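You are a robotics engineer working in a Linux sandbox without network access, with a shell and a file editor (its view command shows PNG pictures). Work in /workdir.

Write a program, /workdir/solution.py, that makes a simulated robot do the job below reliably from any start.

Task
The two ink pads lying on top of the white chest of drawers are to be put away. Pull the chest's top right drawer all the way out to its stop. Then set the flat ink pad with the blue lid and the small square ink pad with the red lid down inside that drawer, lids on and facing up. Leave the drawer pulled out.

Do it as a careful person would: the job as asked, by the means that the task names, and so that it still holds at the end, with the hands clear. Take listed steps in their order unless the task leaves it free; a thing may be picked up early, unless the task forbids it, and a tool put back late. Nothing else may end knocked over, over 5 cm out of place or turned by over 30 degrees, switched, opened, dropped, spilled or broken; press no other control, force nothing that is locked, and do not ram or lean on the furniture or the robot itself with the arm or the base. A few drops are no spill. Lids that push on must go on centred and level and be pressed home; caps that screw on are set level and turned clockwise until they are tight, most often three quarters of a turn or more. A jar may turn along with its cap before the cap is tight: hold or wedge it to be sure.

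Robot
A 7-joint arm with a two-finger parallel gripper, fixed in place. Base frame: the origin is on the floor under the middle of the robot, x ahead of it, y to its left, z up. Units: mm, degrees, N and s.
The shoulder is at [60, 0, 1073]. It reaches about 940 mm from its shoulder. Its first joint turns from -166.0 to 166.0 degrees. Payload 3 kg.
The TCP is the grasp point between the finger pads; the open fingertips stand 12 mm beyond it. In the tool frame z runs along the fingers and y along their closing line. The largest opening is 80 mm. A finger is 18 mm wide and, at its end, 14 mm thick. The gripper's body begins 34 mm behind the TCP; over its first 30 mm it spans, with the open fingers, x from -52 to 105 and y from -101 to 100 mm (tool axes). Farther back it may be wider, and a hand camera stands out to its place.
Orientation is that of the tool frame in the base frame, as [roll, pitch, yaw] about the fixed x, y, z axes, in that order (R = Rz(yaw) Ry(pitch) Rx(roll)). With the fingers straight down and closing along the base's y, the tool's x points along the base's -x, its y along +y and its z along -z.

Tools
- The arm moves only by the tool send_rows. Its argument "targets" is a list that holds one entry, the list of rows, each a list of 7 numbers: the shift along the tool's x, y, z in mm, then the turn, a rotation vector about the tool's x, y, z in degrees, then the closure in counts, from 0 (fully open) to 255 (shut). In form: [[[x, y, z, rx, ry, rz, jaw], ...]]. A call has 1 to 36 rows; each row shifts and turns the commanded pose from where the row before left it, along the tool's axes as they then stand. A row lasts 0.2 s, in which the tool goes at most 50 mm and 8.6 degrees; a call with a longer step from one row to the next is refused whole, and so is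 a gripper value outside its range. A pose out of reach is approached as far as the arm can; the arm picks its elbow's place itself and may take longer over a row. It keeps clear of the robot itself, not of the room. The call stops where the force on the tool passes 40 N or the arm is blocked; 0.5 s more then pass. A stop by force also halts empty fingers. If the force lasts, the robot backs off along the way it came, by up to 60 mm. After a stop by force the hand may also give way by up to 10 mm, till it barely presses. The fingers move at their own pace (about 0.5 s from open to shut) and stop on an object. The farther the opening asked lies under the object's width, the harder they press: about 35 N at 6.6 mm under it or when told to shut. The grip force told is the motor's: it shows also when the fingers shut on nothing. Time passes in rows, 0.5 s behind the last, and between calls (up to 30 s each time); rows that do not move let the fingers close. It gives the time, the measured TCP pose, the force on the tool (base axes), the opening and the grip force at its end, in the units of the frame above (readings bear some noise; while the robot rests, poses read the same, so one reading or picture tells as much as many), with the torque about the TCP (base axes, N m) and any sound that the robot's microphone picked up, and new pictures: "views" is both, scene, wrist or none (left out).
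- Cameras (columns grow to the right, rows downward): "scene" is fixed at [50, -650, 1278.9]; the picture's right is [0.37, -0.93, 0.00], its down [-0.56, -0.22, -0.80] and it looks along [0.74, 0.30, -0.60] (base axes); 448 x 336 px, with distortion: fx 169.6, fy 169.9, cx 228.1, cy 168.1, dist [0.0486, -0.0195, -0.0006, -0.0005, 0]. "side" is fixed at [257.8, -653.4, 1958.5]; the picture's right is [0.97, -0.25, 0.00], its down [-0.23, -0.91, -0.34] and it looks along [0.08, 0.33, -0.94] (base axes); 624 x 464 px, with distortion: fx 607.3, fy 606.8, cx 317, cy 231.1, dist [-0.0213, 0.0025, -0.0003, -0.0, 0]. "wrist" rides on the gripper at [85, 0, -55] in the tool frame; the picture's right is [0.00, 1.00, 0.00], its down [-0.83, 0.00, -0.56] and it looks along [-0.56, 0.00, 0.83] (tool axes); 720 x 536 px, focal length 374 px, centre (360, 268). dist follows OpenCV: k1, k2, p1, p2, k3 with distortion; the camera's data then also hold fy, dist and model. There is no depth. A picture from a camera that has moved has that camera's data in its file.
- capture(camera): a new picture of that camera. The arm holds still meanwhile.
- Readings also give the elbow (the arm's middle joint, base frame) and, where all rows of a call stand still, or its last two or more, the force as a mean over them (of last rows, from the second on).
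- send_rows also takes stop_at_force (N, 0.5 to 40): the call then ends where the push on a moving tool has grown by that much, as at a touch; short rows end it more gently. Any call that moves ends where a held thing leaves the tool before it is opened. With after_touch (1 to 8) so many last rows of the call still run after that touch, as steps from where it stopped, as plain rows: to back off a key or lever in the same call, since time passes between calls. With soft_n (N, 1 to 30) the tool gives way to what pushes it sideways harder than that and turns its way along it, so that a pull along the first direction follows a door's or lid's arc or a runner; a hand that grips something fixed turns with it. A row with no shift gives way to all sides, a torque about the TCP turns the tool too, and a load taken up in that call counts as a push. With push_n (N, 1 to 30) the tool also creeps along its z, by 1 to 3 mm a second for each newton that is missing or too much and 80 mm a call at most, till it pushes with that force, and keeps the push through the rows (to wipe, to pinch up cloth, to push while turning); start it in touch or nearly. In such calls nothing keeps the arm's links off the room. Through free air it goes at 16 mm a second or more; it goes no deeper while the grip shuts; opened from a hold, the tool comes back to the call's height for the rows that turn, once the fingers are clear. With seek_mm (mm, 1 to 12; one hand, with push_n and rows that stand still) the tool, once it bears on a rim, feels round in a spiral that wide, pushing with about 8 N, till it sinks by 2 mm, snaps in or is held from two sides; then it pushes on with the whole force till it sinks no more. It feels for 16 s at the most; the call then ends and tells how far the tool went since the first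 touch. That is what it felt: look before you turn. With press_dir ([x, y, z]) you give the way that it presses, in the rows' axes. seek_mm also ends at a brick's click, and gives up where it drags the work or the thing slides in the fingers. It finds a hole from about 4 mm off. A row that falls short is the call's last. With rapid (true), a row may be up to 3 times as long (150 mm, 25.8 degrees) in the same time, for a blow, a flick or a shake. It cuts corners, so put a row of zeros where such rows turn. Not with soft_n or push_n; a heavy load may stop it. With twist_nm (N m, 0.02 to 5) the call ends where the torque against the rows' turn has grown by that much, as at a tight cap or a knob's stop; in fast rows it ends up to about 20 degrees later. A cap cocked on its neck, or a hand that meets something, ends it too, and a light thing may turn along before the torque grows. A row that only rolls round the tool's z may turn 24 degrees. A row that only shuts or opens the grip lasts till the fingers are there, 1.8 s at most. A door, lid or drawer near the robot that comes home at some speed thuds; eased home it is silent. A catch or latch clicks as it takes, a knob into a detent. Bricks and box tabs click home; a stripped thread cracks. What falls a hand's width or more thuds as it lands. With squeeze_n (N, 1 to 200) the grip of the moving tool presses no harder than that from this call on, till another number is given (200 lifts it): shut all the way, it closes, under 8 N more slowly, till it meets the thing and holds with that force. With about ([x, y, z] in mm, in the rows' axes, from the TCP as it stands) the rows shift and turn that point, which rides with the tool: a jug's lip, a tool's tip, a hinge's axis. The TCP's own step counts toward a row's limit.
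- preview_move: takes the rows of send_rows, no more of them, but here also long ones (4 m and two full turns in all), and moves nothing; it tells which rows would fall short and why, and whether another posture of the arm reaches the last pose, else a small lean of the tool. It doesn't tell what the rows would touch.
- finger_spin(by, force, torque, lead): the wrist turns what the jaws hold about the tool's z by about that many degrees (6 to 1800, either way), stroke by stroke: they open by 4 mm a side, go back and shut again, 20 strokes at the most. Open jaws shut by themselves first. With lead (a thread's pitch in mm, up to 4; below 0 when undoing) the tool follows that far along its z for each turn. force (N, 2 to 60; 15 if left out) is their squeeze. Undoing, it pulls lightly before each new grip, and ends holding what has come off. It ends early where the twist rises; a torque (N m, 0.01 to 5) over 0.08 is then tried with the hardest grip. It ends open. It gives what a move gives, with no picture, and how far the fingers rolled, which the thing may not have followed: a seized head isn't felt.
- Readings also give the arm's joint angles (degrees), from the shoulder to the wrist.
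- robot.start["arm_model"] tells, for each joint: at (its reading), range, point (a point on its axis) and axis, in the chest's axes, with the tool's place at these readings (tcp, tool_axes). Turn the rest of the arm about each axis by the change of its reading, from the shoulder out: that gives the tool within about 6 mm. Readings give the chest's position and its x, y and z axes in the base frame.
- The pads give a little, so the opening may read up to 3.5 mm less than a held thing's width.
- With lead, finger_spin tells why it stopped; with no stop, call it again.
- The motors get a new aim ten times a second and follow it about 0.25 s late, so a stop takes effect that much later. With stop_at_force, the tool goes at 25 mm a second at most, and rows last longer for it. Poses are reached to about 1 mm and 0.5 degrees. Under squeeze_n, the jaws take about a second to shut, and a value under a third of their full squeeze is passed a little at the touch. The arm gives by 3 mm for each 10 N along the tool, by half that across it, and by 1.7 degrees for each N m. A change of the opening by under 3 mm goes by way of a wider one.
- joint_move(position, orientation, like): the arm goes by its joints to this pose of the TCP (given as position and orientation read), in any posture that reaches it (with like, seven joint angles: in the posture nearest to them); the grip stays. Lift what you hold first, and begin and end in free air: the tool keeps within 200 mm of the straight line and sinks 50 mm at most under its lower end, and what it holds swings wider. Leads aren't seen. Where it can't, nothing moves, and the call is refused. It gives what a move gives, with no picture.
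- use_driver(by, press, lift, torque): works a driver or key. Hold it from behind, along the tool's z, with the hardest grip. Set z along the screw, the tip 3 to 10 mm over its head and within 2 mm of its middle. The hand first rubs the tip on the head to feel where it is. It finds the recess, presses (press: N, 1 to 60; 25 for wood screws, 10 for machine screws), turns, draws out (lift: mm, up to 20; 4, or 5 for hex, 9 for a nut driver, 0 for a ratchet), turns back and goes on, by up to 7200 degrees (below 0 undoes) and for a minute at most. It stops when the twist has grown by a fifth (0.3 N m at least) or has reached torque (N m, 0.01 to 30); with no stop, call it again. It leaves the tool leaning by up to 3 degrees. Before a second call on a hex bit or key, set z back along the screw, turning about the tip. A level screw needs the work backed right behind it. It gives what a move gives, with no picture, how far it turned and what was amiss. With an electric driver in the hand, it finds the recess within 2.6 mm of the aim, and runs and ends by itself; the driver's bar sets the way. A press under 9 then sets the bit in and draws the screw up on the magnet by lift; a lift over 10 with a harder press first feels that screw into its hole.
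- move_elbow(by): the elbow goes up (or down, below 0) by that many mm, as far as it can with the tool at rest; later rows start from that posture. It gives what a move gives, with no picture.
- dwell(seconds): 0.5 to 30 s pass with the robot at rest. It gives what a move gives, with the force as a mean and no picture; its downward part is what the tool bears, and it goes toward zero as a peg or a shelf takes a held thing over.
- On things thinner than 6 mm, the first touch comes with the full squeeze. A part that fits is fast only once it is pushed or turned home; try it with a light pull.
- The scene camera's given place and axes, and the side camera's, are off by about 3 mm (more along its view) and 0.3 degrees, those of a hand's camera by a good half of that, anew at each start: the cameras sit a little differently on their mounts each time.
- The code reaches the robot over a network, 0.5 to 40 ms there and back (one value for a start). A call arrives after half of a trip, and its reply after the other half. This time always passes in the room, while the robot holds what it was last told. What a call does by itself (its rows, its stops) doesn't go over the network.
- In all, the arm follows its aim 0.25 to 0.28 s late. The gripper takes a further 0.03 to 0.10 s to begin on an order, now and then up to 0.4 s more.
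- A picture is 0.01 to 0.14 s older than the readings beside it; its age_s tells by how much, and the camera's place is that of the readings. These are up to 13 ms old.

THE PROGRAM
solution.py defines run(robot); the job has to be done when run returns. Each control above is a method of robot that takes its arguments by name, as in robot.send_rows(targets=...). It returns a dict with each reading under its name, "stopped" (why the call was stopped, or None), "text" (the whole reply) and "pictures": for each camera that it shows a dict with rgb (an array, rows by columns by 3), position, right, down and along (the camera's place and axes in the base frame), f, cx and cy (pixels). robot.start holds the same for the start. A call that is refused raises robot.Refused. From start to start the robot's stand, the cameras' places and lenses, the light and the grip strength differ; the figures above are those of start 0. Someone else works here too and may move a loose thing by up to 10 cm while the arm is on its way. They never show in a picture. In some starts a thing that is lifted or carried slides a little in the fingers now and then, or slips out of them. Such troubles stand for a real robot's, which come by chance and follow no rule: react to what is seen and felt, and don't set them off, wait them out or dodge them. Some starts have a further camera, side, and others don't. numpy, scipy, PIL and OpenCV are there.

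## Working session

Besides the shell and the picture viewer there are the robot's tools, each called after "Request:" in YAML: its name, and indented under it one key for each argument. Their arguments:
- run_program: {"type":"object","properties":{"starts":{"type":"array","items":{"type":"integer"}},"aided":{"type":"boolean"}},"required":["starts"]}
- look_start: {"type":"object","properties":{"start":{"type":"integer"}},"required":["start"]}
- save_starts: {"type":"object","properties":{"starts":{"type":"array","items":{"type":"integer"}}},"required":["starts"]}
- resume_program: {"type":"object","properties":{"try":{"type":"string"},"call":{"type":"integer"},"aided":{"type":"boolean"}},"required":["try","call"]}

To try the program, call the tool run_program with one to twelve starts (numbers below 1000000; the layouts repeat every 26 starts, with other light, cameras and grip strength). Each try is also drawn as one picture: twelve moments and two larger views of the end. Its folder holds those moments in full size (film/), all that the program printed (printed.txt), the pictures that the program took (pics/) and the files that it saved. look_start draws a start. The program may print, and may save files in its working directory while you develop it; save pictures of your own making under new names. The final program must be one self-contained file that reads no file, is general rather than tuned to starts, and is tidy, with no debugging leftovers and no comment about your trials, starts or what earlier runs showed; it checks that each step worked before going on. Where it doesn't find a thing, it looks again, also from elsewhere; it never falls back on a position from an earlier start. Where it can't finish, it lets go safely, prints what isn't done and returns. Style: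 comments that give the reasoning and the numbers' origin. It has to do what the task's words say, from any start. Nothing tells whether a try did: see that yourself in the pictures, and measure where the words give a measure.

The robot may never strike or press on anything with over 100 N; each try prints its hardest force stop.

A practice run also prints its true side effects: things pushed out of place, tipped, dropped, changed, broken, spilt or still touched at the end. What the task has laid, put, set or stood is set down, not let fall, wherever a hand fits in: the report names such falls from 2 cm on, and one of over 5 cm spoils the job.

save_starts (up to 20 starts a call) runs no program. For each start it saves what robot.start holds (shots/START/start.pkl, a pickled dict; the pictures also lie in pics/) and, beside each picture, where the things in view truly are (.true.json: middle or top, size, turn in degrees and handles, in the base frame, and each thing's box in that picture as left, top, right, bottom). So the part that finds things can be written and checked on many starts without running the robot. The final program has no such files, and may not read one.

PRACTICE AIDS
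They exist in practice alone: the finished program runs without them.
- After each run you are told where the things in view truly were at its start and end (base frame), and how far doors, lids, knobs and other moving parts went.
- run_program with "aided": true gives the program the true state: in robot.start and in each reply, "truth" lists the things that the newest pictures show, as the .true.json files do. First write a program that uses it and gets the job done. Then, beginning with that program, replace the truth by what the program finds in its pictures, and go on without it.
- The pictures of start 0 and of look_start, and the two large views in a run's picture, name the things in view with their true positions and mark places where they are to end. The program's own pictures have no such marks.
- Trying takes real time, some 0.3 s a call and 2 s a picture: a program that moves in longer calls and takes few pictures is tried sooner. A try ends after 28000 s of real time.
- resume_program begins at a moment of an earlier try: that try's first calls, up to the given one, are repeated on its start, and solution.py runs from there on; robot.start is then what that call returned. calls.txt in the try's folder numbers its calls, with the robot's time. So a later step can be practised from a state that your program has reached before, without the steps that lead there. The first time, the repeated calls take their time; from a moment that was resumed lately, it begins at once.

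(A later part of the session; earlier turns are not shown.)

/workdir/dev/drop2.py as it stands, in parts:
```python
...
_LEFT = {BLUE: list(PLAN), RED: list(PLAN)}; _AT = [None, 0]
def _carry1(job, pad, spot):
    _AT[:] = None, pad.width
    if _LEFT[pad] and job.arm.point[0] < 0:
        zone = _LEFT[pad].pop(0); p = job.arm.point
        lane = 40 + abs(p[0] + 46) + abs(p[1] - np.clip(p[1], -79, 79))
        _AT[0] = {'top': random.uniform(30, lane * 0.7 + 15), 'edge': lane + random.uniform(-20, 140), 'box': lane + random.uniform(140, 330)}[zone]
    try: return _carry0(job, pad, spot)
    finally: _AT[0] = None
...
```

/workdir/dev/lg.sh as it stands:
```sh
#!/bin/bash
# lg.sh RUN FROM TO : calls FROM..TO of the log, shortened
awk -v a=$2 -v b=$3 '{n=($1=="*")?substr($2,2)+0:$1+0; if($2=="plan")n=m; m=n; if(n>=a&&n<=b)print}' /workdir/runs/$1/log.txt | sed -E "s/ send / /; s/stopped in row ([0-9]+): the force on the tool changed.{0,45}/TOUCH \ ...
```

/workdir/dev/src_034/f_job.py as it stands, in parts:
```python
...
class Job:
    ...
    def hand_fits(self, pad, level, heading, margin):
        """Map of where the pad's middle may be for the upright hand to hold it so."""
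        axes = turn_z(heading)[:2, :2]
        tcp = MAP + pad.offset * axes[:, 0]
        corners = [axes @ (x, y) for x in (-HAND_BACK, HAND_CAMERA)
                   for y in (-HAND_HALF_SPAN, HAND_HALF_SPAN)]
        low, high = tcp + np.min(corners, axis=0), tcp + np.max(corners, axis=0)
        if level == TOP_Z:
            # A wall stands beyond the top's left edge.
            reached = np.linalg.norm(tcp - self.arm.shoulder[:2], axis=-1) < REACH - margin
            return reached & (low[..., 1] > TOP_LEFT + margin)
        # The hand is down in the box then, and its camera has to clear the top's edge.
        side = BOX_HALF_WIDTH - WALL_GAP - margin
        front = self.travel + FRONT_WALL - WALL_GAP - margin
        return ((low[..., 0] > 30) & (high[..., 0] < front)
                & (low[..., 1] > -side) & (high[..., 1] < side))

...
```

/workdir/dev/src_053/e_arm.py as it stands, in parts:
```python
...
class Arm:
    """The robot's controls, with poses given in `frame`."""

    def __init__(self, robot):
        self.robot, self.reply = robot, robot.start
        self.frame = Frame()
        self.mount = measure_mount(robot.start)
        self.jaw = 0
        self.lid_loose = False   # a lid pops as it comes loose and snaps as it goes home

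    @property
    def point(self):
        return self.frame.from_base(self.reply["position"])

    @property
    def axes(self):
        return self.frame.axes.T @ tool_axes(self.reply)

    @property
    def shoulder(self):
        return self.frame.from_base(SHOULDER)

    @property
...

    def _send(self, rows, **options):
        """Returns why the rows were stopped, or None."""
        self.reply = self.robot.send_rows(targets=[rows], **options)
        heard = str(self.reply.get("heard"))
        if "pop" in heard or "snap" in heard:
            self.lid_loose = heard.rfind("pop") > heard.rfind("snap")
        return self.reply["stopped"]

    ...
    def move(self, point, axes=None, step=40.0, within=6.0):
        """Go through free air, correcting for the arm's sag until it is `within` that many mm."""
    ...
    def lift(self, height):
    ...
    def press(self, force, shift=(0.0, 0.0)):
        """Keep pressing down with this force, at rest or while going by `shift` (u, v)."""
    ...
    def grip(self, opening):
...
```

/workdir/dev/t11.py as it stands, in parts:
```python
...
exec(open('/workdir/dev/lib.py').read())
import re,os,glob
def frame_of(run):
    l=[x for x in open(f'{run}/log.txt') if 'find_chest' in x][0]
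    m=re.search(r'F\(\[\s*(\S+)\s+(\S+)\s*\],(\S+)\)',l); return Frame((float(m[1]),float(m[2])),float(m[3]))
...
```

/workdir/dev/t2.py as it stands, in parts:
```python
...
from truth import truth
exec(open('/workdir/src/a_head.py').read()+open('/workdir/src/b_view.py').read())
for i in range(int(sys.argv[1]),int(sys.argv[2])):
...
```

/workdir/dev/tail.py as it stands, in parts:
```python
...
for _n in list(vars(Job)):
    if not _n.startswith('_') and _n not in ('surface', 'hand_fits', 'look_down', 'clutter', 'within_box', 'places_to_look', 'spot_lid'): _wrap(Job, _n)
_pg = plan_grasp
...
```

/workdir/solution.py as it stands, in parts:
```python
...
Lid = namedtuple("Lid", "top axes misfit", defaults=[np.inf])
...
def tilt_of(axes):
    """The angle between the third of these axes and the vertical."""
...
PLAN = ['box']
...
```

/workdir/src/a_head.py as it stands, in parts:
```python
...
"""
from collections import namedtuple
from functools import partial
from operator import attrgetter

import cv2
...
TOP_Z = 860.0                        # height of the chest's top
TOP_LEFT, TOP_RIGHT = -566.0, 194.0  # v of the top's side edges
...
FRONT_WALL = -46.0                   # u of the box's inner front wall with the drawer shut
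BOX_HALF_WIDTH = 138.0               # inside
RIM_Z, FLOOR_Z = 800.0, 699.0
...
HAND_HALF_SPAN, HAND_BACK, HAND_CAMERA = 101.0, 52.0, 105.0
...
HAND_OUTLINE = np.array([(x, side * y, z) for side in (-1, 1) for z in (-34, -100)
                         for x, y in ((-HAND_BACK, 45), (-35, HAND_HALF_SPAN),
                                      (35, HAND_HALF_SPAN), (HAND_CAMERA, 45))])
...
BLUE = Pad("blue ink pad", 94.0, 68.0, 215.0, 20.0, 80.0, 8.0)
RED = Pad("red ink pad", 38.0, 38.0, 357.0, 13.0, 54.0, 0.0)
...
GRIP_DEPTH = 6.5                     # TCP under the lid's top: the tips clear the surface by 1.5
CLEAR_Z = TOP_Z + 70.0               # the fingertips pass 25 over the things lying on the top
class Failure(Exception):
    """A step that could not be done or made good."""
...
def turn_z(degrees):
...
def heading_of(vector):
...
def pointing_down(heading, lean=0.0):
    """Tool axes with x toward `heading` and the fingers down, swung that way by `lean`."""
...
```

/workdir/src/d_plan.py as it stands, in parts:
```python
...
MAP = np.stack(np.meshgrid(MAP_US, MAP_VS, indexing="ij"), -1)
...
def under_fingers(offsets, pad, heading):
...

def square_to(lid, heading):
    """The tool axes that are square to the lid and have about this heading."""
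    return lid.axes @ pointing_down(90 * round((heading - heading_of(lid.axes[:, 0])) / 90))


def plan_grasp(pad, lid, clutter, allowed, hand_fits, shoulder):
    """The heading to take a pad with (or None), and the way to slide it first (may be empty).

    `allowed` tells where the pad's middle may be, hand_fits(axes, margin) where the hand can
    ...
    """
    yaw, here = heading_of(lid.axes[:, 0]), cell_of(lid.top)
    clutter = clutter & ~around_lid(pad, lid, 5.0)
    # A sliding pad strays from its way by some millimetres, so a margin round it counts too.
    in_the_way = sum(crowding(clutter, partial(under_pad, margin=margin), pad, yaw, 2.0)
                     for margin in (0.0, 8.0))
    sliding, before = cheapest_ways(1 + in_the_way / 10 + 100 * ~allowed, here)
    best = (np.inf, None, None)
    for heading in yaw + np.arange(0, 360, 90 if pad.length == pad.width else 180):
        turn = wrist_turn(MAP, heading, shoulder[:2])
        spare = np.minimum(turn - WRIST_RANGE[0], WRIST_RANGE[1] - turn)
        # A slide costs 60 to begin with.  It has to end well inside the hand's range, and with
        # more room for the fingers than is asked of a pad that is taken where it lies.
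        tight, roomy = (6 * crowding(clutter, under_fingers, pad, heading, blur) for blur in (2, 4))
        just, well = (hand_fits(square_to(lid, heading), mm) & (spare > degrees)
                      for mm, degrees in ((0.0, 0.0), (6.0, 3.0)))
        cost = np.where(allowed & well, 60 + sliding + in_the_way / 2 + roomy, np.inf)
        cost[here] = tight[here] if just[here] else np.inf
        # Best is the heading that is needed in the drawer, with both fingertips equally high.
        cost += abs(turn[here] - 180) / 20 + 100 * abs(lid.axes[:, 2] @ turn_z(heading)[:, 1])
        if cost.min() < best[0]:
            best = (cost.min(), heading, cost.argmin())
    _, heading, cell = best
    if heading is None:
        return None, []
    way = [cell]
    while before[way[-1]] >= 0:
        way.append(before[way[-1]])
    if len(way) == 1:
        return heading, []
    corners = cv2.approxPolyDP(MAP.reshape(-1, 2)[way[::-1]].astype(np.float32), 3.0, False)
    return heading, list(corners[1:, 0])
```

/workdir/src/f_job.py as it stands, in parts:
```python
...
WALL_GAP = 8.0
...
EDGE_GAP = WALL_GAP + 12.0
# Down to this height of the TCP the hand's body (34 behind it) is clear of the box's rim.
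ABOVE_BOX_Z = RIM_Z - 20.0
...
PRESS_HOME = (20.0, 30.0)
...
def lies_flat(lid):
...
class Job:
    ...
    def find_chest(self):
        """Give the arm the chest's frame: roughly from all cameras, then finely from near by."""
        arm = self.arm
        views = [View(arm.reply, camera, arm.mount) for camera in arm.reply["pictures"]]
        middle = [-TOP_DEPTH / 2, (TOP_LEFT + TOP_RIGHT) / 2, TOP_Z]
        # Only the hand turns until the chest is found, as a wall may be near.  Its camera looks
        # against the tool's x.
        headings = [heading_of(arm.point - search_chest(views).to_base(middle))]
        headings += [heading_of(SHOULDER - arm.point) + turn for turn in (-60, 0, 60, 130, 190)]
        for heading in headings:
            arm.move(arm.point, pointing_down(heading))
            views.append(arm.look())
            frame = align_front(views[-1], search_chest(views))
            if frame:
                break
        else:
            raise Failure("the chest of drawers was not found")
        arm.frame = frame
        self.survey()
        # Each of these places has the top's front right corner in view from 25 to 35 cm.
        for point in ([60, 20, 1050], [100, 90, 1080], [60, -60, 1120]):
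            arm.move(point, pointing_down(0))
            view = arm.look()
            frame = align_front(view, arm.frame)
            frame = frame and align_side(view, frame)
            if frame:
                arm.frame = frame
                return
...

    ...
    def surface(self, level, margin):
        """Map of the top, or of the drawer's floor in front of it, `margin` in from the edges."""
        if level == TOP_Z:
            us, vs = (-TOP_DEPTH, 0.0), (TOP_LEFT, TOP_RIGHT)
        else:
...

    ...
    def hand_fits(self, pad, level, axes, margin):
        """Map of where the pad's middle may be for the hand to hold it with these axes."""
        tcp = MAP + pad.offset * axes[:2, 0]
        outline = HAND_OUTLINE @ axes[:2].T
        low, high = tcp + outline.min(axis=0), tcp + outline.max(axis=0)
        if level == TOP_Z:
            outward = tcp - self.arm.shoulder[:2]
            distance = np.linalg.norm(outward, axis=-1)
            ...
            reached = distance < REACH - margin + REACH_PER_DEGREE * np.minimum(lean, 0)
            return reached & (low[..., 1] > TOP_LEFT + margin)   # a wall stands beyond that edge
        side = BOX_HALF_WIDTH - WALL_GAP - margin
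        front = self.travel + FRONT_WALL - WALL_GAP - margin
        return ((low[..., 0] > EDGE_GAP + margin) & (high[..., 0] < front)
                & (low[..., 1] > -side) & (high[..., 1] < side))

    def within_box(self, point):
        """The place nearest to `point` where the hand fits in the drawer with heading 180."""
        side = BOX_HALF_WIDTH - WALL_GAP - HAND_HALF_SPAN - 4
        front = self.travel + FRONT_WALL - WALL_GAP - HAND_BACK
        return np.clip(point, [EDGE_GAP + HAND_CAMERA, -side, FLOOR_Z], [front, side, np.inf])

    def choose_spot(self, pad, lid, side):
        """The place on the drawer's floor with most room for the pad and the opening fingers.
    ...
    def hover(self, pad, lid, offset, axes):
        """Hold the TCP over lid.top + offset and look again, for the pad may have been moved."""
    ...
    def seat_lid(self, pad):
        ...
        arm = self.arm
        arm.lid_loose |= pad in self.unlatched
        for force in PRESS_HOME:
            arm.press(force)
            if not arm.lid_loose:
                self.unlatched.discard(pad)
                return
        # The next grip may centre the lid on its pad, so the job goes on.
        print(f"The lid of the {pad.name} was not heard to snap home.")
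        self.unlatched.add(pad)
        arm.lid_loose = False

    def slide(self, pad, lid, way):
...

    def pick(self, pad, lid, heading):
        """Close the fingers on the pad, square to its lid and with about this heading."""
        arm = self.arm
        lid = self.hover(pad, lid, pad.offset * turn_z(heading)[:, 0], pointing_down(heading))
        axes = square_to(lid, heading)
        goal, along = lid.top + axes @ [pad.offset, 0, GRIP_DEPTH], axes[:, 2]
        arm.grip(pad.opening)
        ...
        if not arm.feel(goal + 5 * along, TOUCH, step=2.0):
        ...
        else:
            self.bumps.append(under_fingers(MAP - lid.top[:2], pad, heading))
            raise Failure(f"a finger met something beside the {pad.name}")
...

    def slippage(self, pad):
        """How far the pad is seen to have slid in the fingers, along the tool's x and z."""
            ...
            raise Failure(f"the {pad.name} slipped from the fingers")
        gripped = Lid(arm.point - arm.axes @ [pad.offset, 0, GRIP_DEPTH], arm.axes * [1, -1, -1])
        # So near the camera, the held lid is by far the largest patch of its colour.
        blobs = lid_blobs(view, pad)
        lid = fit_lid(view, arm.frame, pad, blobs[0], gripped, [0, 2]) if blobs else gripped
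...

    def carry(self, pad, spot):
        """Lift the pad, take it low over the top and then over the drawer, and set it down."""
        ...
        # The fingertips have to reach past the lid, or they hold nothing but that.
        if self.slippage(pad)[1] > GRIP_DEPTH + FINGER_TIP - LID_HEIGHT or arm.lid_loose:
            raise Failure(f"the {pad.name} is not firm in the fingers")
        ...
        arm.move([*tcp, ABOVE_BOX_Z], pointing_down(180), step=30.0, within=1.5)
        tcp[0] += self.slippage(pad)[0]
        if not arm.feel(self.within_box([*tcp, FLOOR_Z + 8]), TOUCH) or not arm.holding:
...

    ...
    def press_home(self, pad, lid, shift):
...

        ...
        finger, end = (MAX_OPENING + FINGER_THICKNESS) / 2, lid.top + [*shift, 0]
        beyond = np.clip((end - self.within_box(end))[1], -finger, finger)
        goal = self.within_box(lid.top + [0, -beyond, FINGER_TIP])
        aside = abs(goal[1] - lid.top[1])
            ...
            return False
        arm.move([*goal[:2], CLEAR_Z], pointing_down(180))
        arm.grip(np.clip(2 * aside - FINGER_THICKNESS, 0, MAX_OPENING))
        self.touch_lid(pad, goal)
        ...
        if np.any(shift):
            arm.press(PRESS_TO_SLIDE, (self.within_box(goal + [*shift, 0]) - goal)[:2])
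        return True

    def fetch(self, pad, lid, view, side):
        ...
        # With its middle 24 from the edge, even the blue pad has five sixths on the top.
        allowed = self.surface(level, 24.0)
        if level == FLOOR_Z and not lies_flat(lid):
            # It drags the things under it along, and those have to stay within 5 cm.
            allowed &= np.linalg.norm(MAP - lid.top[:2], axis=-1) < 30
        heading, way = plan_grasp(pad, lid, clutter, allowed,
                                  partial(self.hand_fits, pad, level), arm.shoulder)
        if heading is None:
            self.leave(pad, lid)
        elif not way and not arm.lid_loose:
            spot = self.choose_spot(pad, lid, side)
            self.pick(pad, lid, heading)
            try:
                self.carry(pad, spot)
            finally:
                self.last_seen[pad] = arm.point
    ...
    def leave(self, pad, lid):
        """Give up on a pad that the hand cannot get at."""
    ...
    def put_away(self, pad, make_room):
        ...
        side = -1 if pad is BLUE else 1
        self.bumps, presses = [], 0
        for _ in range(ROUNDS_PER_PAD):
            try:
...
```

```bash
cd /workdir && dev/ev.sh 054_start14 95 230; dev/lg.sh 054_start14 88 108;  dev/lg.sh 054_start8 60 68; dev/lg.sh 054_start8 124 132
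```

```text
@95 pick(blu 194.6) -> None
@97 slippage( blu) -> [-0. 0.6]
@102 slippage( blu) -> [0.4 0.3]
@104 carry( blu [234. -24.]) -> None
@109 locate( blu) -> (Lid([235.2 -25.2 719.],179.8,tilt 0.0) )  TRUE [234.1 -24.8 713.] y-180 t0
@115 press_home(blu (0.0 -50.0)) -> True
@120 locate( blu) -> (Lid([234.3 -71.5 719.],179.9,tilt 0.0) )  TRUE [233.6 -70.8 713.] y-180 t0
@120 put_away( blu) -> True
@125 locate( red) -> (Lid([-53.3 -105.1 880.],90.2,tilt 0.0) )  TRUE [-54.1 -105. 874.] y90 t0
plan -> (180.2 ())
@137 pick(red 180.2) -> None
@139 slippage( red) -> [0. 0.]
@143 carry( red [212. 24.]) !! a move was stopped: forced drop
@148 locate( red) -> (Lid([158.9 19.9 741.3],174.8,tilt 0.0) )  TRUE [159. 20.2 733.] y85 t0
plan -> (174.8 ())
@159 pick(red 174.8) -> None
@161 slippage( red) !! the red ink pad slipped from the fingers
@161 carry( red [214. 24.]) !! the red ink pad slipped from the fingers
@166 locate( red) -> (Lid([162.1 27.3 740.1],83.0,tilt 0.0) )  TRUE [161.1 28. 733.] y83 t0
plan -> (263.0 ())
   heard pop @ 178
@178 pick(red 263.0) !! the lid of the red ink pad came loose in the grip
   heard snap @ 180
@184 locate( red) -> (Lid([162.7 27.5 740.5],173.6,tilt 0.0) )  TRUE [162.5 28. 733.] y84 t0
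plan -> (263.6 ())
@196 pick(red 263.6) -> None
@198 slippage( red) -> [1.1 1.2]
@202 slippage( red) -> [2.1 0.2]
@204 carry( red [236. 24.]) -> None
@208 locate( red) -> (Lid([241.4 25.5 719.],179.6,tilt 0.0) )  TRUE [239.6 26.1 713.] y0 t0
@214 press_home(red (0.0 0.0)) -> True
@219 locate( red) -> (Lid([240.2 26.4 719.],179.6,tilt 0.0) )  TRUE [238.9 26.8 713.] y0 t0
@219 put_away( red) -> True
@223 check() -> ()
88 4 t166.6 p[224.6 -15.6 779.4] F[0.4, -0.3, 0.0] op 79.8 q[ 29 26 6 135 -9 20 -196] e[ 515 -39 1322]
89 1 look t167.3 p[224.6 -15.6 779.6] F[-0.9, 0.1, 0.3] op 79.8 q[ 29 26 6 135 -9 20 -196] e[ 515 -39 1322]
* @89 hover( blu Lid([232. -14. 719.],14.6,tilt 0.0) [-7.7 -2. 0. ] ) -> Lid([231.9 -13.4 719. ],14.5,tilt 0.0)
90 1 t168.4 p[224.6 -15.6 779.6] F[0.8, 0.3, 0.5] op 79.8 q[ 29 26 6 135 -9 20 -196] e[ 515 -39 1322]
91 1 t169.1 p[224. -16.6 779.7] F[-0.8, 1.5, 0.6] op 79.8 q[ 28 26 7 135 -8 19 -197] e[ 515 -41 1324]
92 1 t169.9 p[224.3 -14.7 779.7] F[-0.9, 0.7, -0.2] op 79.8 q[ 29 26 6 135 -9 20 -196] e[ 515 -41 1324]
93 36 {'stop_at_force': 3.0} t177.8 p[224.3 -14.7 711.7] F[0.4, -0.3, 2.0] op 79.8 q[ 27 37 6 130 -17 13 -190] e[ 477 -21 1275] TOUCH 36 blue [231.2 -13.5 707. ] y-165 t0]
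94 1 t178.6 p[224. -14.8 712.6] F[-0.5, -0.1, 0.2] op 79.8 q[ 27 37 6 130 -17 13 -190] e[ 479 -23 1278]
95 1 t180.0 p[224.1 -14.9 712.6] F[-0.4, 0.1, 0.3] op 67.4 q[ 27 37 6 130 -17 14 -190] e[ 479 -23 1278]
* @95 pick( blu Lid([232. -14. 719.],14.6,tilt 0.0) 194.6) -> None
96 2 t181.0 p[223.9 -13.7 752.2] F[0.3, 0.5, 0.0] op 67.4 q[ 25 31 9 133 -16 17 -191] e[ 501 -22 1302]
97 1 look t181.7 p[223.5 -13.8 752.2] F[-0.8, -0.4, -0.6] op 67.4 q[ 25 31 9 133 -16 17 -191] e[ 501 -22 1302]
* @97 slippage( blu) -> [-0. 0.6]
98 5 t183.4 p[224.6 -14. 860. ] F[0.5, -0.2, 0.0] op 67.4 q[ 18 15 18 136 -9 30 -196] e[ 575 -41 1359]
99 2 t184.3 p[225.7 -23.9 860.5] F[0.5, 0.4, -0.5] op 67.4 q[ 20 14 16 137 -8 30 -182] e[ 575 -50 1363]
100 3 t185.5 p[225. -23.9 781.3] F[-0.4, 0.2, 0.5] op 67.4 q[ 25 26 10 135 -13 20 -178] e[ 521 -31 1323]
101 1 t186.2 p[226.8 -23.9 779.1] F[0.1, -0.2, -0.6] op 67.4 q[ 25 26 10 135 -13 19 -178] e[ 519 -34 1320]
102 1 look t187.0 p[226.8 -24. 779.2] F[0.0, -0.4, -0.9] op 67.4 q[ 25 26 10 135 -13 19 -178] e[ 519 -34 1320]
* @102 slippage( blu) -> [0.4 0.3]
103 25 {'stop_at_force': 3.0} t192.6 p[226.8 -24.5 713. ] F[0.6, -0.4, -0.5] op 67.4 q[ 28 37 6 131 -17 13 -174] e[ 479 -25 1274] TOUCH 25 blue [234.1 -24.8 707. ] y-180 t0]
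104 1 t193.6 p[226.7 -24.5 713.1] F[-1.2, -0.7, -0.8] op 79.8 q[ 28 37 6 131 -17 13 -174] e[ 479 -25 1274]
* @104 carry( blu [234. -24.]) -> None
* @104 fetch( blu Lid([232. -14. 719.],14.6,tilt 0.0) -1) -> None
105 9 t195.9 p[227.7 -24.2 929.6] F[0.0, 0.6, -0.2] op 79.8 q[ 16 4 21 137 -2 39 -186] e[ 620 -68 1382]
106 1 t196.7 p[227.5 -24.1 929.4] F[-0.1, 0.0, 0.3] op 79.8 q[ 16 5 21 136 -3 39 -185] e[ 620 -67 1381]
107 1 t197.4 p[227.3 -24.1 930.7] F[0.4, -0.3, -0.1] op 79.8 q[ 16 4 21 136 -2 39 -186] e[ 622 -68 1382]
108 1 t198.2 p[205.9 -0. 928.4] F[0.5, 0.5, 0.2] op 79.8 q[ 15 9 20 131 -4 41 -187] e[ 602 -53 1376]
60 1 look t116.0 p[187.9 1.3 930.3] F[-0.8, 0.4, -0.3] op 79.8 q[-102 0 34 142 0 38 -203] e[ 547 -146 1388]
* @60 locate( blu) -> (Lid([161.6 13.4 730.6],3.0,tilt 22.0) )
* plan -> (183.0 ([162. -10.]))
61 1 t117.2 p[161.6 12.6 930.7] F[0.5, -0.2, -0.4] op 79.8 q[-101 5 34 137 -4 40 -200] e[ 530 -121 1384]
62 1 t118.3 p[161.6 13.1 930.7] F[-0.2, -1.0, 0.8] op 0.1 q[-101 5 34 137 -5 39 -199] e[ 534 -127 1383]
63 8 t120.5 p[162.1 12.8 779.3] F[-0.1, -0.5, 0.2] op 0.1 q[ -94 28 23 135 -31 22 -180] e[ 459 -36 1317]
64 15 {'stop_at_force': 3.0} t123.6 p[162.2 12.3 746.7] F[-0.4, 0.0, 0.8] op 0.1 q[ -91 33 19 133 -34 19 -177] e[ 438 -25 1299] TOUCH 13 p
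* @64 touch_lid( blu [161.6 13.4 742.6]) -> None
65 4 {'push_n': 20.0} t125.0 p[159.8 12.1 745.6] F[-1.0, 2.7, 18.7] op 0.1 q[ -91 33 19 132 -34 19 -178] e[ 437 -23 1296]
66 4 {'push_n': 30.0} t126.3 p[158.9 12.2 744.9] F[-1.8, 4.0, 31.0] op 0.1 q[ -91 34 19 132 -34 19 -178] e[ 436 -25 1295]
* @66 seat_lid( blu) -> None
67 6 {'push_n': 5.0} t128.0 p[161.5 -10.6 745.6] F[-1.1, -0.5, 5.9] op 0.1 q[ -88 32 18 134 -35 18 -174] e[ 432 -30 1299]
* @67 press_home( blu Lid([161.6 13.4 730.6],3.0,tilt 22.0) [ 0.4 -23.4]) -> True
* @67 fetch( blu Lid([161.6 13.4 730.6],3.0,tilt 22.0) -1) -> None
68 8 t130.1 p[160.7 -10.1 927. ] F[-0.9, -0.3, -0.6] op 0.1 q[-103 4 38 138 -5 38 -196] e[ 534 -130 1381] snap
124 1 look t223.1 p[147.6 -0.1 930.6] F[0.1, 0.5, 0.2] op 80.3 q[-116 8 50 135 -10 40 -193] e[ 527 -108 1379]
* @124 locate( blu) -> (Lid([168.8 -2.7 719. ],1.0,tilt 0.0) )
* plan -> (181.0 ([204. -2.]))
125 1 t224.3 p[168.8 -2.9 929. ] F[0.1, -0.1, -0.2] op 80.3 q[-118 4 51 139 -5 38 -198] e[ 539 -131 1387]
126 1 t225.4 p[169.1 -3.4 929.2] F[-0.4, -0.4, -0.3] op 0.1 q[-117 3 51 139 -4 38 -198] e[ 539 -128 1384]
127 8 t227.6 p[167.5 -3.8 781.3] F[-1.5, 0.0, 0.7] op 0.1 q[-102 29 31 136 -39 23 -173] e[ 472 -18 1317]
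128 1 t228.3 p[169.4 -2.5 779.8] F[-0.6, -0.9, 0.6] op 0.1 q[-102 29 31 136 -40 23 -173] e[ 472 -18 1316]
129 19 {'stop_at_force': 3.0} t232.5 p[170.2 -3.4 731.2] F[-1.0, 0.3, 1.3] op 0.1 q[ -96 36 23 133 -46 19 -167] e[ 444 -4 1285] TOUCH 19 blue [166.6 -2.4 707. ] y-179 t0]
* @129 touch_lid( blu [168.8 -2.7 731. ]) -> None
130 4 {'push_n': 20.0} t233.8 p[168.6 -2.9 731. ] F[-1.6, 2.9, 18.5] op 0.1 q[ -96 36 23 133 -46 19 -167] e[ 444 -5 1282]
131 4 {'push_n': 30.0} t235.2 p[168.2 -2.7 730.9] F[-1.9, 4.8, 29.1] op 0.1 q[ -96 36 23 132 -46 19 -167] e[ 441 -6 1283]
* @131 seat_lid( blu) -> None
132 9 {'push_n': 5.0} t237.5 p[203.9 -2.1 731.3] F[1.3, -0.7, 5.8] op 0.1 q[ -97 33 21 138 -49 15 -166] e[ 453 -6 1296]
* @132 press_home( blu Lid([168.8 -2.7 719. ],1.0,tilt 0.0) [35.2 0.7]) -> True
* @132 fetch( blu Lid([168.8 -2.7 719. ],1.0,tilt 0.0) -1) -> None
```

```bash
cd /workdir && dev/ev.sh 054_start5 45 135; echo; dev/ev.sh 054_start4 45 160; echo; dev/ev.sh 054_start11 45 100; echo; dev/ev.sh 054_start6 45 100; dev/lg.sh 054_start14 66 79
```

```text
@48 slide(blu ([-52. -380.] [-40. -380.] [-28. -368.] [-28. -280.] [-24. -276.])) -> None
@53 locate( blu) -> (Lid([-23.6 -273.9 880.],90.1,tilt 0.0) )  TRUE [-23.6 -273.7 874.] y90 t0
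plan -> (90.1 ())
@64 pick(blu 90.1) -> None
@66 slippage( blu) -> [1.5 0.1]
   heard thud @ 70
@70 carry( blu [236. -24.]) !! a move was stopped: forced drop
@75 locate( blu) -> (Lid([222. -30.2 730.7],3.1,tilt 15.1) )  TRUE [219.4 -30.2 723.] y-177 t12
plan -> (183.1 ([214. -20.]))
@80 press_home(blu [-8. 10.2]) -> True
@85 locate( blu) -> (Lid([213.4 -20.2 731.9],3.3,tilt 16.1) )  TRUE [211.6 -21. 723.] y-177 t12
plan -> (183.3 ())
@98 pick(blu 183.3) -> None
@99 carry( blu [236. -24.]) !! a move was stopped: stopped in row 2: the held thing left the tool
@104 locate( blu) -> (Lid([211.5 -19.7 732.6],3.7,tilt 15.7) )  TRUE [209.5 -20.3 724.] y-176 t13
plan -> (183.7 ())
@115 pick(blu 183.7) -> None
@117 slippage( blu) -> [-0.1 1.5]
@119 slippage( blu) -> [-0.2 1.4]
@121 carry( blu [236. -24.]) -> None
@125 locate( blu) -> (Lid([236.1 -23.8 719.],179.8,tilt 0.0) )  TRUE [235.7 -23.8 713.] y-180 t0
@132 press_home(blu (0.0 -52.0)) -> True

@48 pick(blu 90.2) -> None
@50 slippage( blu) -> [-0.4 0.1]
   heard thud @ 54
@54 carry( blu [236. -24.]) !! a move was stopped: forced drop
@58 locate( blu) -> (Lid([135.8 -22.8 740.7],3.2,tilt 0.0) )  TRUE [135.3 -22.9 733.] y-177 t0
plan -> (183.2 ())
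@70 pick(blu 183.2) -> None
@72 slippage( blu) -> [-0.6 1.9]
@74 slippage( blu) -> [-0.7 1.2]
@76 carry( blu [236. -24.]) -> None
@81 locate( blu) -> (Lid([236. -23.4 719.],0.1,tilt 0.0) )  TRUE [234.3 -23. 713.] y180 t0
@88 press_home(blu (0.0 -52.0)) -> True
@93 locate( blu) -> (Lid([236.4 -72.3 719.],-179.6,tilt 0.0) )  TRUE [235. -71.8 713.] y180 t0
@93 put_away( blu) -> True
@96 locate( red) -> (Lid([-54. -104.7 880.],179.6,tilt 0.0) )  TRUE [-54.3 -104.9 874.] y90 t0
plan -> (179.6 ())
@105 pick(red 179.6) -> None
@107 slippage( red) -> [0. 0.]
   heard thud @ 111
@111 carry( red [234. 24.]) !! a move was stopped: forced drop
@115 locate( red) -> (Lid([149.5 25.2 743.7],89.8,tilt 0.0) )  TRUE [148.7 25.8 733.] y90 t0
plan -> (179.8 ())
@128 pick(red 179.8) -> None
@130 slippage( red) -> [1.9 0.1]
@133 slippage( red) -> [2.4 -0.3]
@135 carry( red [214. 24.]) -> None
@140 locate( red) -> (Lid([219.5 22.7 719.],89.6,tilt 0.0) )  TRUE [218. 23. 713.] y90 t0
@145 press_home(red (0.0 0.0)) -> True
@150 locate( red) -> (Lid([218.2 23.9 719.],90.2,tilt 0.0) )  TRUE [215.9 23.7 713.] y90 t0
@150 put_away( red) -> True
@154 check() -> ()

@49 locate( blu) -> (Lid([-42.8 -379.4 880.],90.1,tilt 0.0) )  TRUE [-43.9 -380.3 874.] y90 t0
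plan -> (90.1 ())
@60 pick(blu 90.1) -> None
@62 slippage( blu) -> [-0.1 0.9]
   heard thud @ 66
@66 carry( blu [236. -24.]) !! a move was stopped: forced drop
@71 locate( blu) -> (Lid([154.5 -21.3 740.1],179.8,tilt 0.0) )  TRUE [153.4 -22.2 733.] y-180 t0
plan -> (179.8 ())
@83 pick(blu 179.8) -> None
@85 slippage( blu) -> [0.7 0.6]
@87 slippage( blu) -> [1. 0.4]
@89 carry( blu [236. -24.]) -> None
@93 locate( blu) -> (Lid([238.1 -23.3 719.],179.9,tilt 0.0) )  TRUE [236.2 -24.2 713.] y-180 t0
@99 press_home(blu (0.0 -52.0)) -> True

@52 pick(blu 90.1) -> None
@54 slippage( blu) -> [1.2 0.9]
   heard thud @ 58
@58 carry( blu [236. -24.]) !! a move was stopped: forced drop
@63 locate( blu) -> (Lid([139.4 -20.8 740.5],179.8,tilt 0.0) )  TRUE [138.2 -21. 733.] y-180 t0
plan -> (179.8 ())
@74 pick(blu 179.8) -> None
@76 slippage( blu) -> [-2.2 1.4]
@79 slippage( blu) -> [-2.3 0.9]
@81 carry( blu [236. -24.]) -> None
@86 locate( blu) -> (Lid([236.5 -22. 719.],179.4,tilt 0.0) )  TRUE [234.2 -21.9 713.] y179 t0
@93 press_home(blu (0.0 -54.0)) -> True
@98 locate( blu) -> (Lid([235.8 -70.9 719.],179.6,tilt 0.0) )  TRUE [234.2 -70.9 713.] y179 t0
@98 put_away( blu) -> True
66 1 t122.4 p[ -42.6 -339.9 913.5] F[0.1, 0.2, -0.4] op 67.4 q[ 56 72 23 27 -22 82 -68] e[ 413 -185 1095]
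67 12 t125.4 p[-45.6 -78. 917.1] F[0.5, 0.4, -0.8] op 67.4 q[ 22 58 38 62 -34 70 -167] e[ 428 -21 1186]
68 4 t126.8 p[ 58.7 -23.1 913.4] F[-0.3, 0.1, -0.9] op 67.4 q[ 3 40 43 98 -32 56 -167] e[ 502 35 1279]
69 8 t129.1 p[226.7 -24.5 780.6] F[-0.3, -0.3, -0.4] op 73.6 q[ -4 32 36 133 -44 27 -156] e[ 537 48 1304]
* @69 carry( blu [236. -24.]) !! a move was stopped: forced drop
* @69 fetch( blu Lid([ -24.4 -348. 880. ],90.2,tilt 0.0) -1) !! a move was stopped: forced drop
* @69 let_go() -> None
70 6 t130.8 p[226.3 -24.8 931.8] F[0.7, -0.4, -0.3] op 73.6 q[ -26 9 63 136 -13 40 -178] e[ 628 -31 1381]
71 1 t131.6 p[226.2 -25.1 931.7] F[-0.5, -0.3, 0.3] op 80.0 q[ -26 9 63 136 -13 40 -178] e[ 628 -31 1381]
72 1 t132.3 p[206.9 0.3 929.6] F[0.3, -0.4, 0.8] op 80.0 q[ -23 15 58 131 -20 43 -176] e[ 613 -2 1369]
73 1 look t133.1 p[206.8 0.6 929.9] F[-0.4, -0.4, 0.2] op 80.0 q[ -23 15 58 131 -20 43 -176] e[ 613 -2 1369]
* @73 locate( blu) -> (Lid([235. -39.8 719. ],14.8,tilt 0.0) )
* plan -> (194.8 ([232. -14.]))
74 1 t134.4 p[235.2 -24. 928. ] F[1.0, 1.2, 0.8] op 80.0 q[ -28 8 65 138 -11 39 -180] e[ 629 -38 1383]
75 1 t135.6 p[235.3 -24.9 927.8] F[0.3, -0.4, -0.5] op 15.4 q[ -28 8 64 138 -11 39 -180] e[ 625 -38 1380]
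76 8 t137.7 p[235.4 -24.5 780.4] F[0.1, -0.3, 0.8] op 15.4 q[ -5 32 36 134 -45 26 -156] e[ 545 52 1306]
77 19 {'stop_at_force': 3.0} t142.0 p[235.2 -25.1 731.3] F[0.5, 0.3, 0.6] op 15.4 q[ 1 39 29 131 -53 22 -150] e[ 514 58 1274] TOUCH 19 blue [233.5 -39.7 707. ] y-165 t0]
* @77 touch_lid( blu [235. -25. 731.]) -> None
78 4 {'push_n': 20.0} t143.3 p[234.4 -24.8 731.2] F[-2.4, -2.4, 20.8] op 15.4 q[ 1 39 29 130 -53 22 -150] e[ 512 60 1272]
* @78 seat_lid( blu) -> None
79 7 {'push_n': 5.0} t145.3 p[232.4 0.6 731.1] F[-0.9, -0.1, 5.2] op 15.4 q[ -2 40 29 129 -52 23 -154] e[ 518 70 1273]
* @79 press_home( blu Lid([235. -39.8 719. ],14.8,tilt 0.0) [-3. 25.8]) -> True
* @79 fetch( blu Lid([235. -39.8 719. ],14.8,tilt 0.0) -1) -> None
```

```bash
cd /workdir && python3 - <<'E'
def sub(f,a,b):
    s=open(f).read(); assert s.count(a)==1,(f,a,s.count(a)); open(f,'w').write(s.replace(a,b))
sub('src/a_head.py','''from functools import partial
''','''from functools import partial
from itertools import product
''')
sub('src/a_head.py','''from collections import namedtuple
''','''import re
from collections import namedtuple
''')
sub('src/d_plan.py','''def square_to(lid, heading):
    """The tool axes that are square to the lid and have about this heading."""
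    return lid.axes @ pointing_down(90 * round((heading - heading_of(lid.axes[:, 0])) / 90))


def plan_grasp(pad, lid, clutter, allowed, hand_fits, shoulder):
    """The heading to take a pad with (or None), and the way to slide it first (may be empty).
''','''# The hand's heading round a pad, and its lean from standing square on the lid.
Grasp = namedtuple("Grasp", "heading lean")


def grasp_axes(lid, grasp):
    """The tool axes for a grasp, with the fingers parallel to the pad's sides."""
    quarter_turns = round((grasp.heading - heading_of(lid.axes[:, 0])) / 90)
    return lid.axes @ pointing_down(90 * quarter_turns, grasp.lean)


def plan_grasp(pad, lid, leans, clutter, allowed, hand_fits, shoulder):
    """The grasp to take a pad with (or None), and the way to slide it first (may be empty).
''')
sub('src/d_plan.py','''    for heading in yaw + np.arange(0, 360, 90 if pad.length == pad.width else 180):
        turn =''','''    headings = yaw + np.arange(0, 360, 90 if pad.length == pad.width else 180)
    for heading, lean in product(headings, leans):
        grasp = Grasp(heading, lean)
        turn =''')
sub('src/d_plan.py','''hand_fits(square_to(lid, heading), mm)''','''hand_fits(grasp_axes(lid, grasp), mm)''')
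sub('src/d_plan.py','''        # Best is the heading that is needed in the drawer, with both fingertips equally high.
        cost += abs(turn[here] - 180) / 20 + 100 * abs(lid.axes[:, 2] @ turn_z(heading)[:, 1])
        if cost.min() < best[0]:
            best = (cost.min(), heading, cost.argmin())
    _, heading, cell = best
    if heading is None:
''','''        # Best is the heading that is needed in the drawer, with both fingertips equally high.
        cost += abs(turn[here] - 180) / 20 + 100 * abs(lid.axes[:, 2] @ turn_z(heading)[:, 1])
        if cost.min() + abs(lean) < best[0]:
            best = (cost.min() + abs(lean), grasp, cost.argmin())
    _, grasp, cell = best
    if grasp is None:
''')
sub('src/d_plan.py','''        return heading, []
''','''        return grasp, []
''')
sub('src/d_plan.py','''    return heading, list(corners[1:, 0])''','''    return grasp, list(corners[1:, 0])''')

sub('src/e_arm.py','''        self.lid_loose = False   # a lid pops as it comes loose and snaps as it goes home
''','''        self.lid_sound = None    # a lid pops as it comes loose and snaps as it goes home
''')
sub('src/e_arm.py','''    def _send(self, rows, **options):''','''    @property
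    def lid_loose(self):
        return self.lid_sound == "pop"

    def _send(self, rows, **options):''')
sub('src/e_arm.py','''        heard = str(self.reply.get("heard"))
        if "pop" in heard or "snap" in heard:
            self.lid_loose = heard.rfind("pop") > heard.rfind("snap")
''','''        for sound in re.findall("pop|snap", str(self.reply.get("heard"))):
            self.lid_sound = sound
''')

sub('src/f_job.py','''        arm.lid_loose |= pad in self.unlatched
        for force in PRESS_HOME:
            arm.press(force)
            if not arm.lid_loose:
                self.unlatched.discard(pad)
                return
''','''        if pad in self.unlatched and arm.lid_sound is None:
            arm.lid_sound = "pop"
        for force in PRESS_HOME:
            arm.press(force)
            if not arm.lid_loose:
                self.unlatched.discard(pad)
                return
''')
sub('src/f_job.py','''        arm.lid_loose = False
''','''        arm.lid_sound = None
''')
sub('src/f_job.py','''        self.bumps, presses = [], 0
''','''        self.bumps, self.arm.lid_sound, presses = [], None, 0
''')
sub('src/f_job.py','''        side = BOX_HALF_WIDTH - WALL_GAP - margin
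        front = self.travel + FRONT_WALL - WALL_GAP - margin
        return ((low[..., 0] > EDGE_GAP + margin) & (high[..., 0] < front)
                & (low[..., 1] > -side) & (high[..., 1] < side))

    def within_box(self, point):
        """The place nearest to `point` where the hand fits in the drawer with heading 180."""
        side = BOX_HALF_WIDTH - WALL_GAP - HAND_HALF_SPAN - 4
        front = self.travel + FRONT_WALL - WALL_GAP - HAND_BACK
        return np.clip(point, [EDGE_GAP + HAND_CAMERA, -side, FLOOR_Z], [front, side, np.inf])
''','''        low, high = self.room_in_box(axes)
        return np.all((tcp > low + margin) & (tcp < high - margin), axis=-1)

    def room_in_box(self, axes):
        """The least and the greatest (u, v) of the TCP in the drawer, with these tool axes."""
        outline = HAND_OUTLINE @ axes[:2].T
        # With the fingers swung toward the chest, the wrist is well away from the top's edge.
        back = WALL_GAP if heading_of(axes[:2, 2]) ** 2 > 160 ** 2 and tilt_of(axes) > 15 else EDGE_GAP
        front, side = self.travel + FRONT_WALL - WALL_GAP, BOX_HALF_WIDTH - WALL_GAP
        return [back, -side] - outline.min(axis=0), [front, side] - outline.max(axis=0)

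    def within_box(self, point, heading=180):
        """The place nearest to `point` where the upright hand fits well in the drawer."""
        low, high = self.room_in_box(pointing_down(heading))
        return np.array([*np.clip(point[:2], low + [0, 4], high - [0, 4]), point[2]])
''')
sub('src/f_job.py','''heading_of(axes[:2, 2]) ** 2 > 160 ** 2 and tilt_of(axes) > 15''','''axes[0, 2] < -0.25''')
sub('src/f_job.py','''        outline = HAND_OUTLINE @ axes[:2].T
        low, high = tcp + outline.min(axis=0), tcp + outline.max(axis=0)
        if level == TOP_Z:
''','''        if level == TOP_Z:
''')
sub('src/f_job.py','''            return reached & (low[..., 1] > TOP_LEFT + margin)   # a wall stands beyond that edge
''','''            # A wall stands beyond the top's left edge.
            return reached & (tcp[..., 1] + (HAND_OUTLINE @ axes[1]).min() > TOP_LEFT + margin)
''')
sub('src/f_job.py','''    def pick(self, pad, lid, heading):
        """Close the fingers on the pad, square to its lid and with about this heading."""
        arm = self.arm
        lid = self.hover(pad, lid, pad.offset * turn_z(heading)[:, 0], pointing_down(heading))
        axes = square_to(lid, heading)
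''','''    def pick(self, pad, lid, grasp):
        """Close the fingers on the pad."""
        arm, heading = self.arm, grasp.heading
        lid = self.hover(pad, lid, pad.offset * turn_z(heading)[:, 0], pointing_down(*grasp))
        axes = grasp_axes(lid, grasp)
''')
sub('src/f_job.py','''    def slippage(self, pad):''','''    def slippage(self, pad, grasp):''')
sub('src/f_job.py','''        gripped = Lid(arm.point - arm.axes @ [pad.offset, 0, GRIP_DEPTH], arm.axes * [1, -1, -1])
''','''        gripped = Lid(arm.point - arm.axes @ [pad.offset, 0, GRIP_DEPTH],
                      arm.axes @ pointing_down(0, grasp.lean).T)
''')
sub('src/f_job.py','''    def carry(self, pad, spot):''','''    def carry(self, pad, grasp, spot):''')
sub('src/f_job.py','''if self.slippage(pad)[1] >''','''if self.slippage(pad, grasp)[1] >''')
sub('src/f_job.py','''+= self.slippage(pad)[0]''','''+= self.slippage(pad, grasp)[0]''')
sub('src/f_job.py','''        arm = self.arm
        # One finger of the open hand''','''        arm = self.arm
        # Near the chest there is no room for the camera behind the hand.
        heading = 180 if lid.top[0] > EDGE_GAP + HAND_CAMERA else 0
        within_box = partial(self.within_box, heading=heading)
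        # One finger of the open hand''')
sub('src/f_job.py','''(end - self.within_box(end))''','''(end - within_box(end))''')
sub('src/f_job.py','''goal = self.within_box(lid.top + [0, -beyond''','''goal = within_box(lid.top + [0, -beyond''')
sub('src/f_job.py','''        arm.move([*goal[:2], CLEAR_Z], pointing_down(180))
''','''        arm.move([*goal[:2], CLEAR_Z], pointing_down(heading))
''')
sub('src/f_job.py','''(self.within_box(goal + [*shift, 0])''','''(within_box(goal + [*shift, 0])''')
sub('src/f_job.py','''        allowed = self.surface(level, 24.0)
        if level == FLOOR_Z and not lies_flat(lid):
            # It drags the things under it along, and those have to stay within 5 cm.
            allowed &= np.linalg.norm(MAP - lid.top[:2], axis=-1) < 30
        heading, way = plan_grasp(pad, lid, clutter, allowed,
                                  partial(self.hand_fits, pad, level), arm.shoulder)
        if heading is None:
            self.leave(pad, lid)
        elif not way and not arm.lid_loose:
            spot = self.choose_spot(pad, lid, side)
            self.pick(pad, lid, heading)
            try:
                self.carry(pad, spot)
''','''        allowed, leans = self.surface(level, 24.0), [0.0]
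        if level == FLOOR_Z and not lies_flat(lid):
            # It drags the things under it along, and those have to stay within 5 cm.
            allowed &= np.linalg.norm(MAP - lid.top[:2], axis=-1) < 30
            # It lies high enough for the camera to dip, which brings the fingers near the chest.
            if lid.top[0] < HAND_CAMERA and tilt_of(lid.axes) < 10:
                leans.append(DIP)
        grasp, way = plan_grasp(pad, lid, leans, clutter, allowed,
                                partial(self.hand_fits, pad, level), arm.shoulder)
        if grasp is None:
            self.leave(pad, lid)
        elif not way and not arm.lid_loose:
            spot = self.choose_spot(pad, lid, side)
            self.pick(pad, lid, grasp)
            try:
                self.carry(pad, grasp, spot)
''')
sub('src/f_job.py','''# Down to this height''','''# At this lean the camera is about as low as the TCP.
DIP = -22.0
# Down to this height''')
E
cat > dev/drop3.py <<'E'

# ---- forced drops at a given u: the hand stops there and opens
_carry0, _go0 = Job.carry, Arm._go
_LEFT = {BLUE: list(PLAN[0]), RED: list(PLAN[1])}
def _carry1(job, pad, grasp, spot):
    arm = job.arm
    if _LEFT[pad] and arm.point[0] < 0:
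        u, v, z, h = _LEFT[pad].pop(0)
        arm.lift(914); arm.move([-46, np.clip(arm.point[1], -79, 79), 914], pointing_down(180))
        arm.move([max(u, 110), v, 914], pointing_down(180)); arm.move([max(u, 110), v, 914], pointing_down(h))
        if z < 900: arm.move([max(u, 110), v, z], pointing_down(h, -22 if u < 75 else 0))
        arm.move([u, v, z], within=2); arm.grip(pad.width + 8); arm.lift(930)
        raise Failure('forced drop')
    return _carry0(job, pad, grasp, spot)
Job.carry = _carry1
E
cat > dev/mkdrop3.sh <<'E'
#!/bin/bash
cd /workdir; dev/build.sh dev; echo "PLAN = $1" >> solution.py; cat dev/drop3.py >> solution.py
E
chmod +x dev/mkdrop3.sh
sed -i 's/def _carry1(job, pad, spot):/def _carry1(job, pad, grasp, spot):/; s/_carry0(job, pad, spot)/_carry0(job, pad, grasp, spot)/' dev/drop2.py
sed -i "s/'within_box', 'places_to_look'/'within_box', 'room_in_box', 'places_to_look'/" dev/tail.py
dev/build.sh dev; awk 'length>100' src/*.py
```

```text
1303 solution.py
```

```bash
cd /workdir && python3 - <<'E'
def sub(f,a,b):
    s=open(f).read(); assert s.count(a)==1,(f,a,s.count(a)); open(f,'w').write(s.replace(a,b))
sub('src/f_job.py','''        arm, heading = self.arm, grasp.heading
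        lid = self.hover(pad, lid, pad.offset * turn_z(heading)[:, 0], pointing_down(*grasp))
        axes = grasp_axes(lid, grasp)
''','''        arm, axes = self.arm, grasp_axes(lid, grasp)
        lid = self.hover(pad, lid, pad.offset * axes[:, 0], axes)
        axes = grasp_axes(lid, grasp)
''')
sub('src/f_job.py','''under_fingers(MAP - lid.top[:2], pad, heading))''','''under_fingers(MAP - lid.top[:2], pad, grasp.heading))''')
E
dev/mkdrop3.sh "([(80,-45,905,180)], [(47,22,745,0)])"
```

```text
1303 solution.py
```

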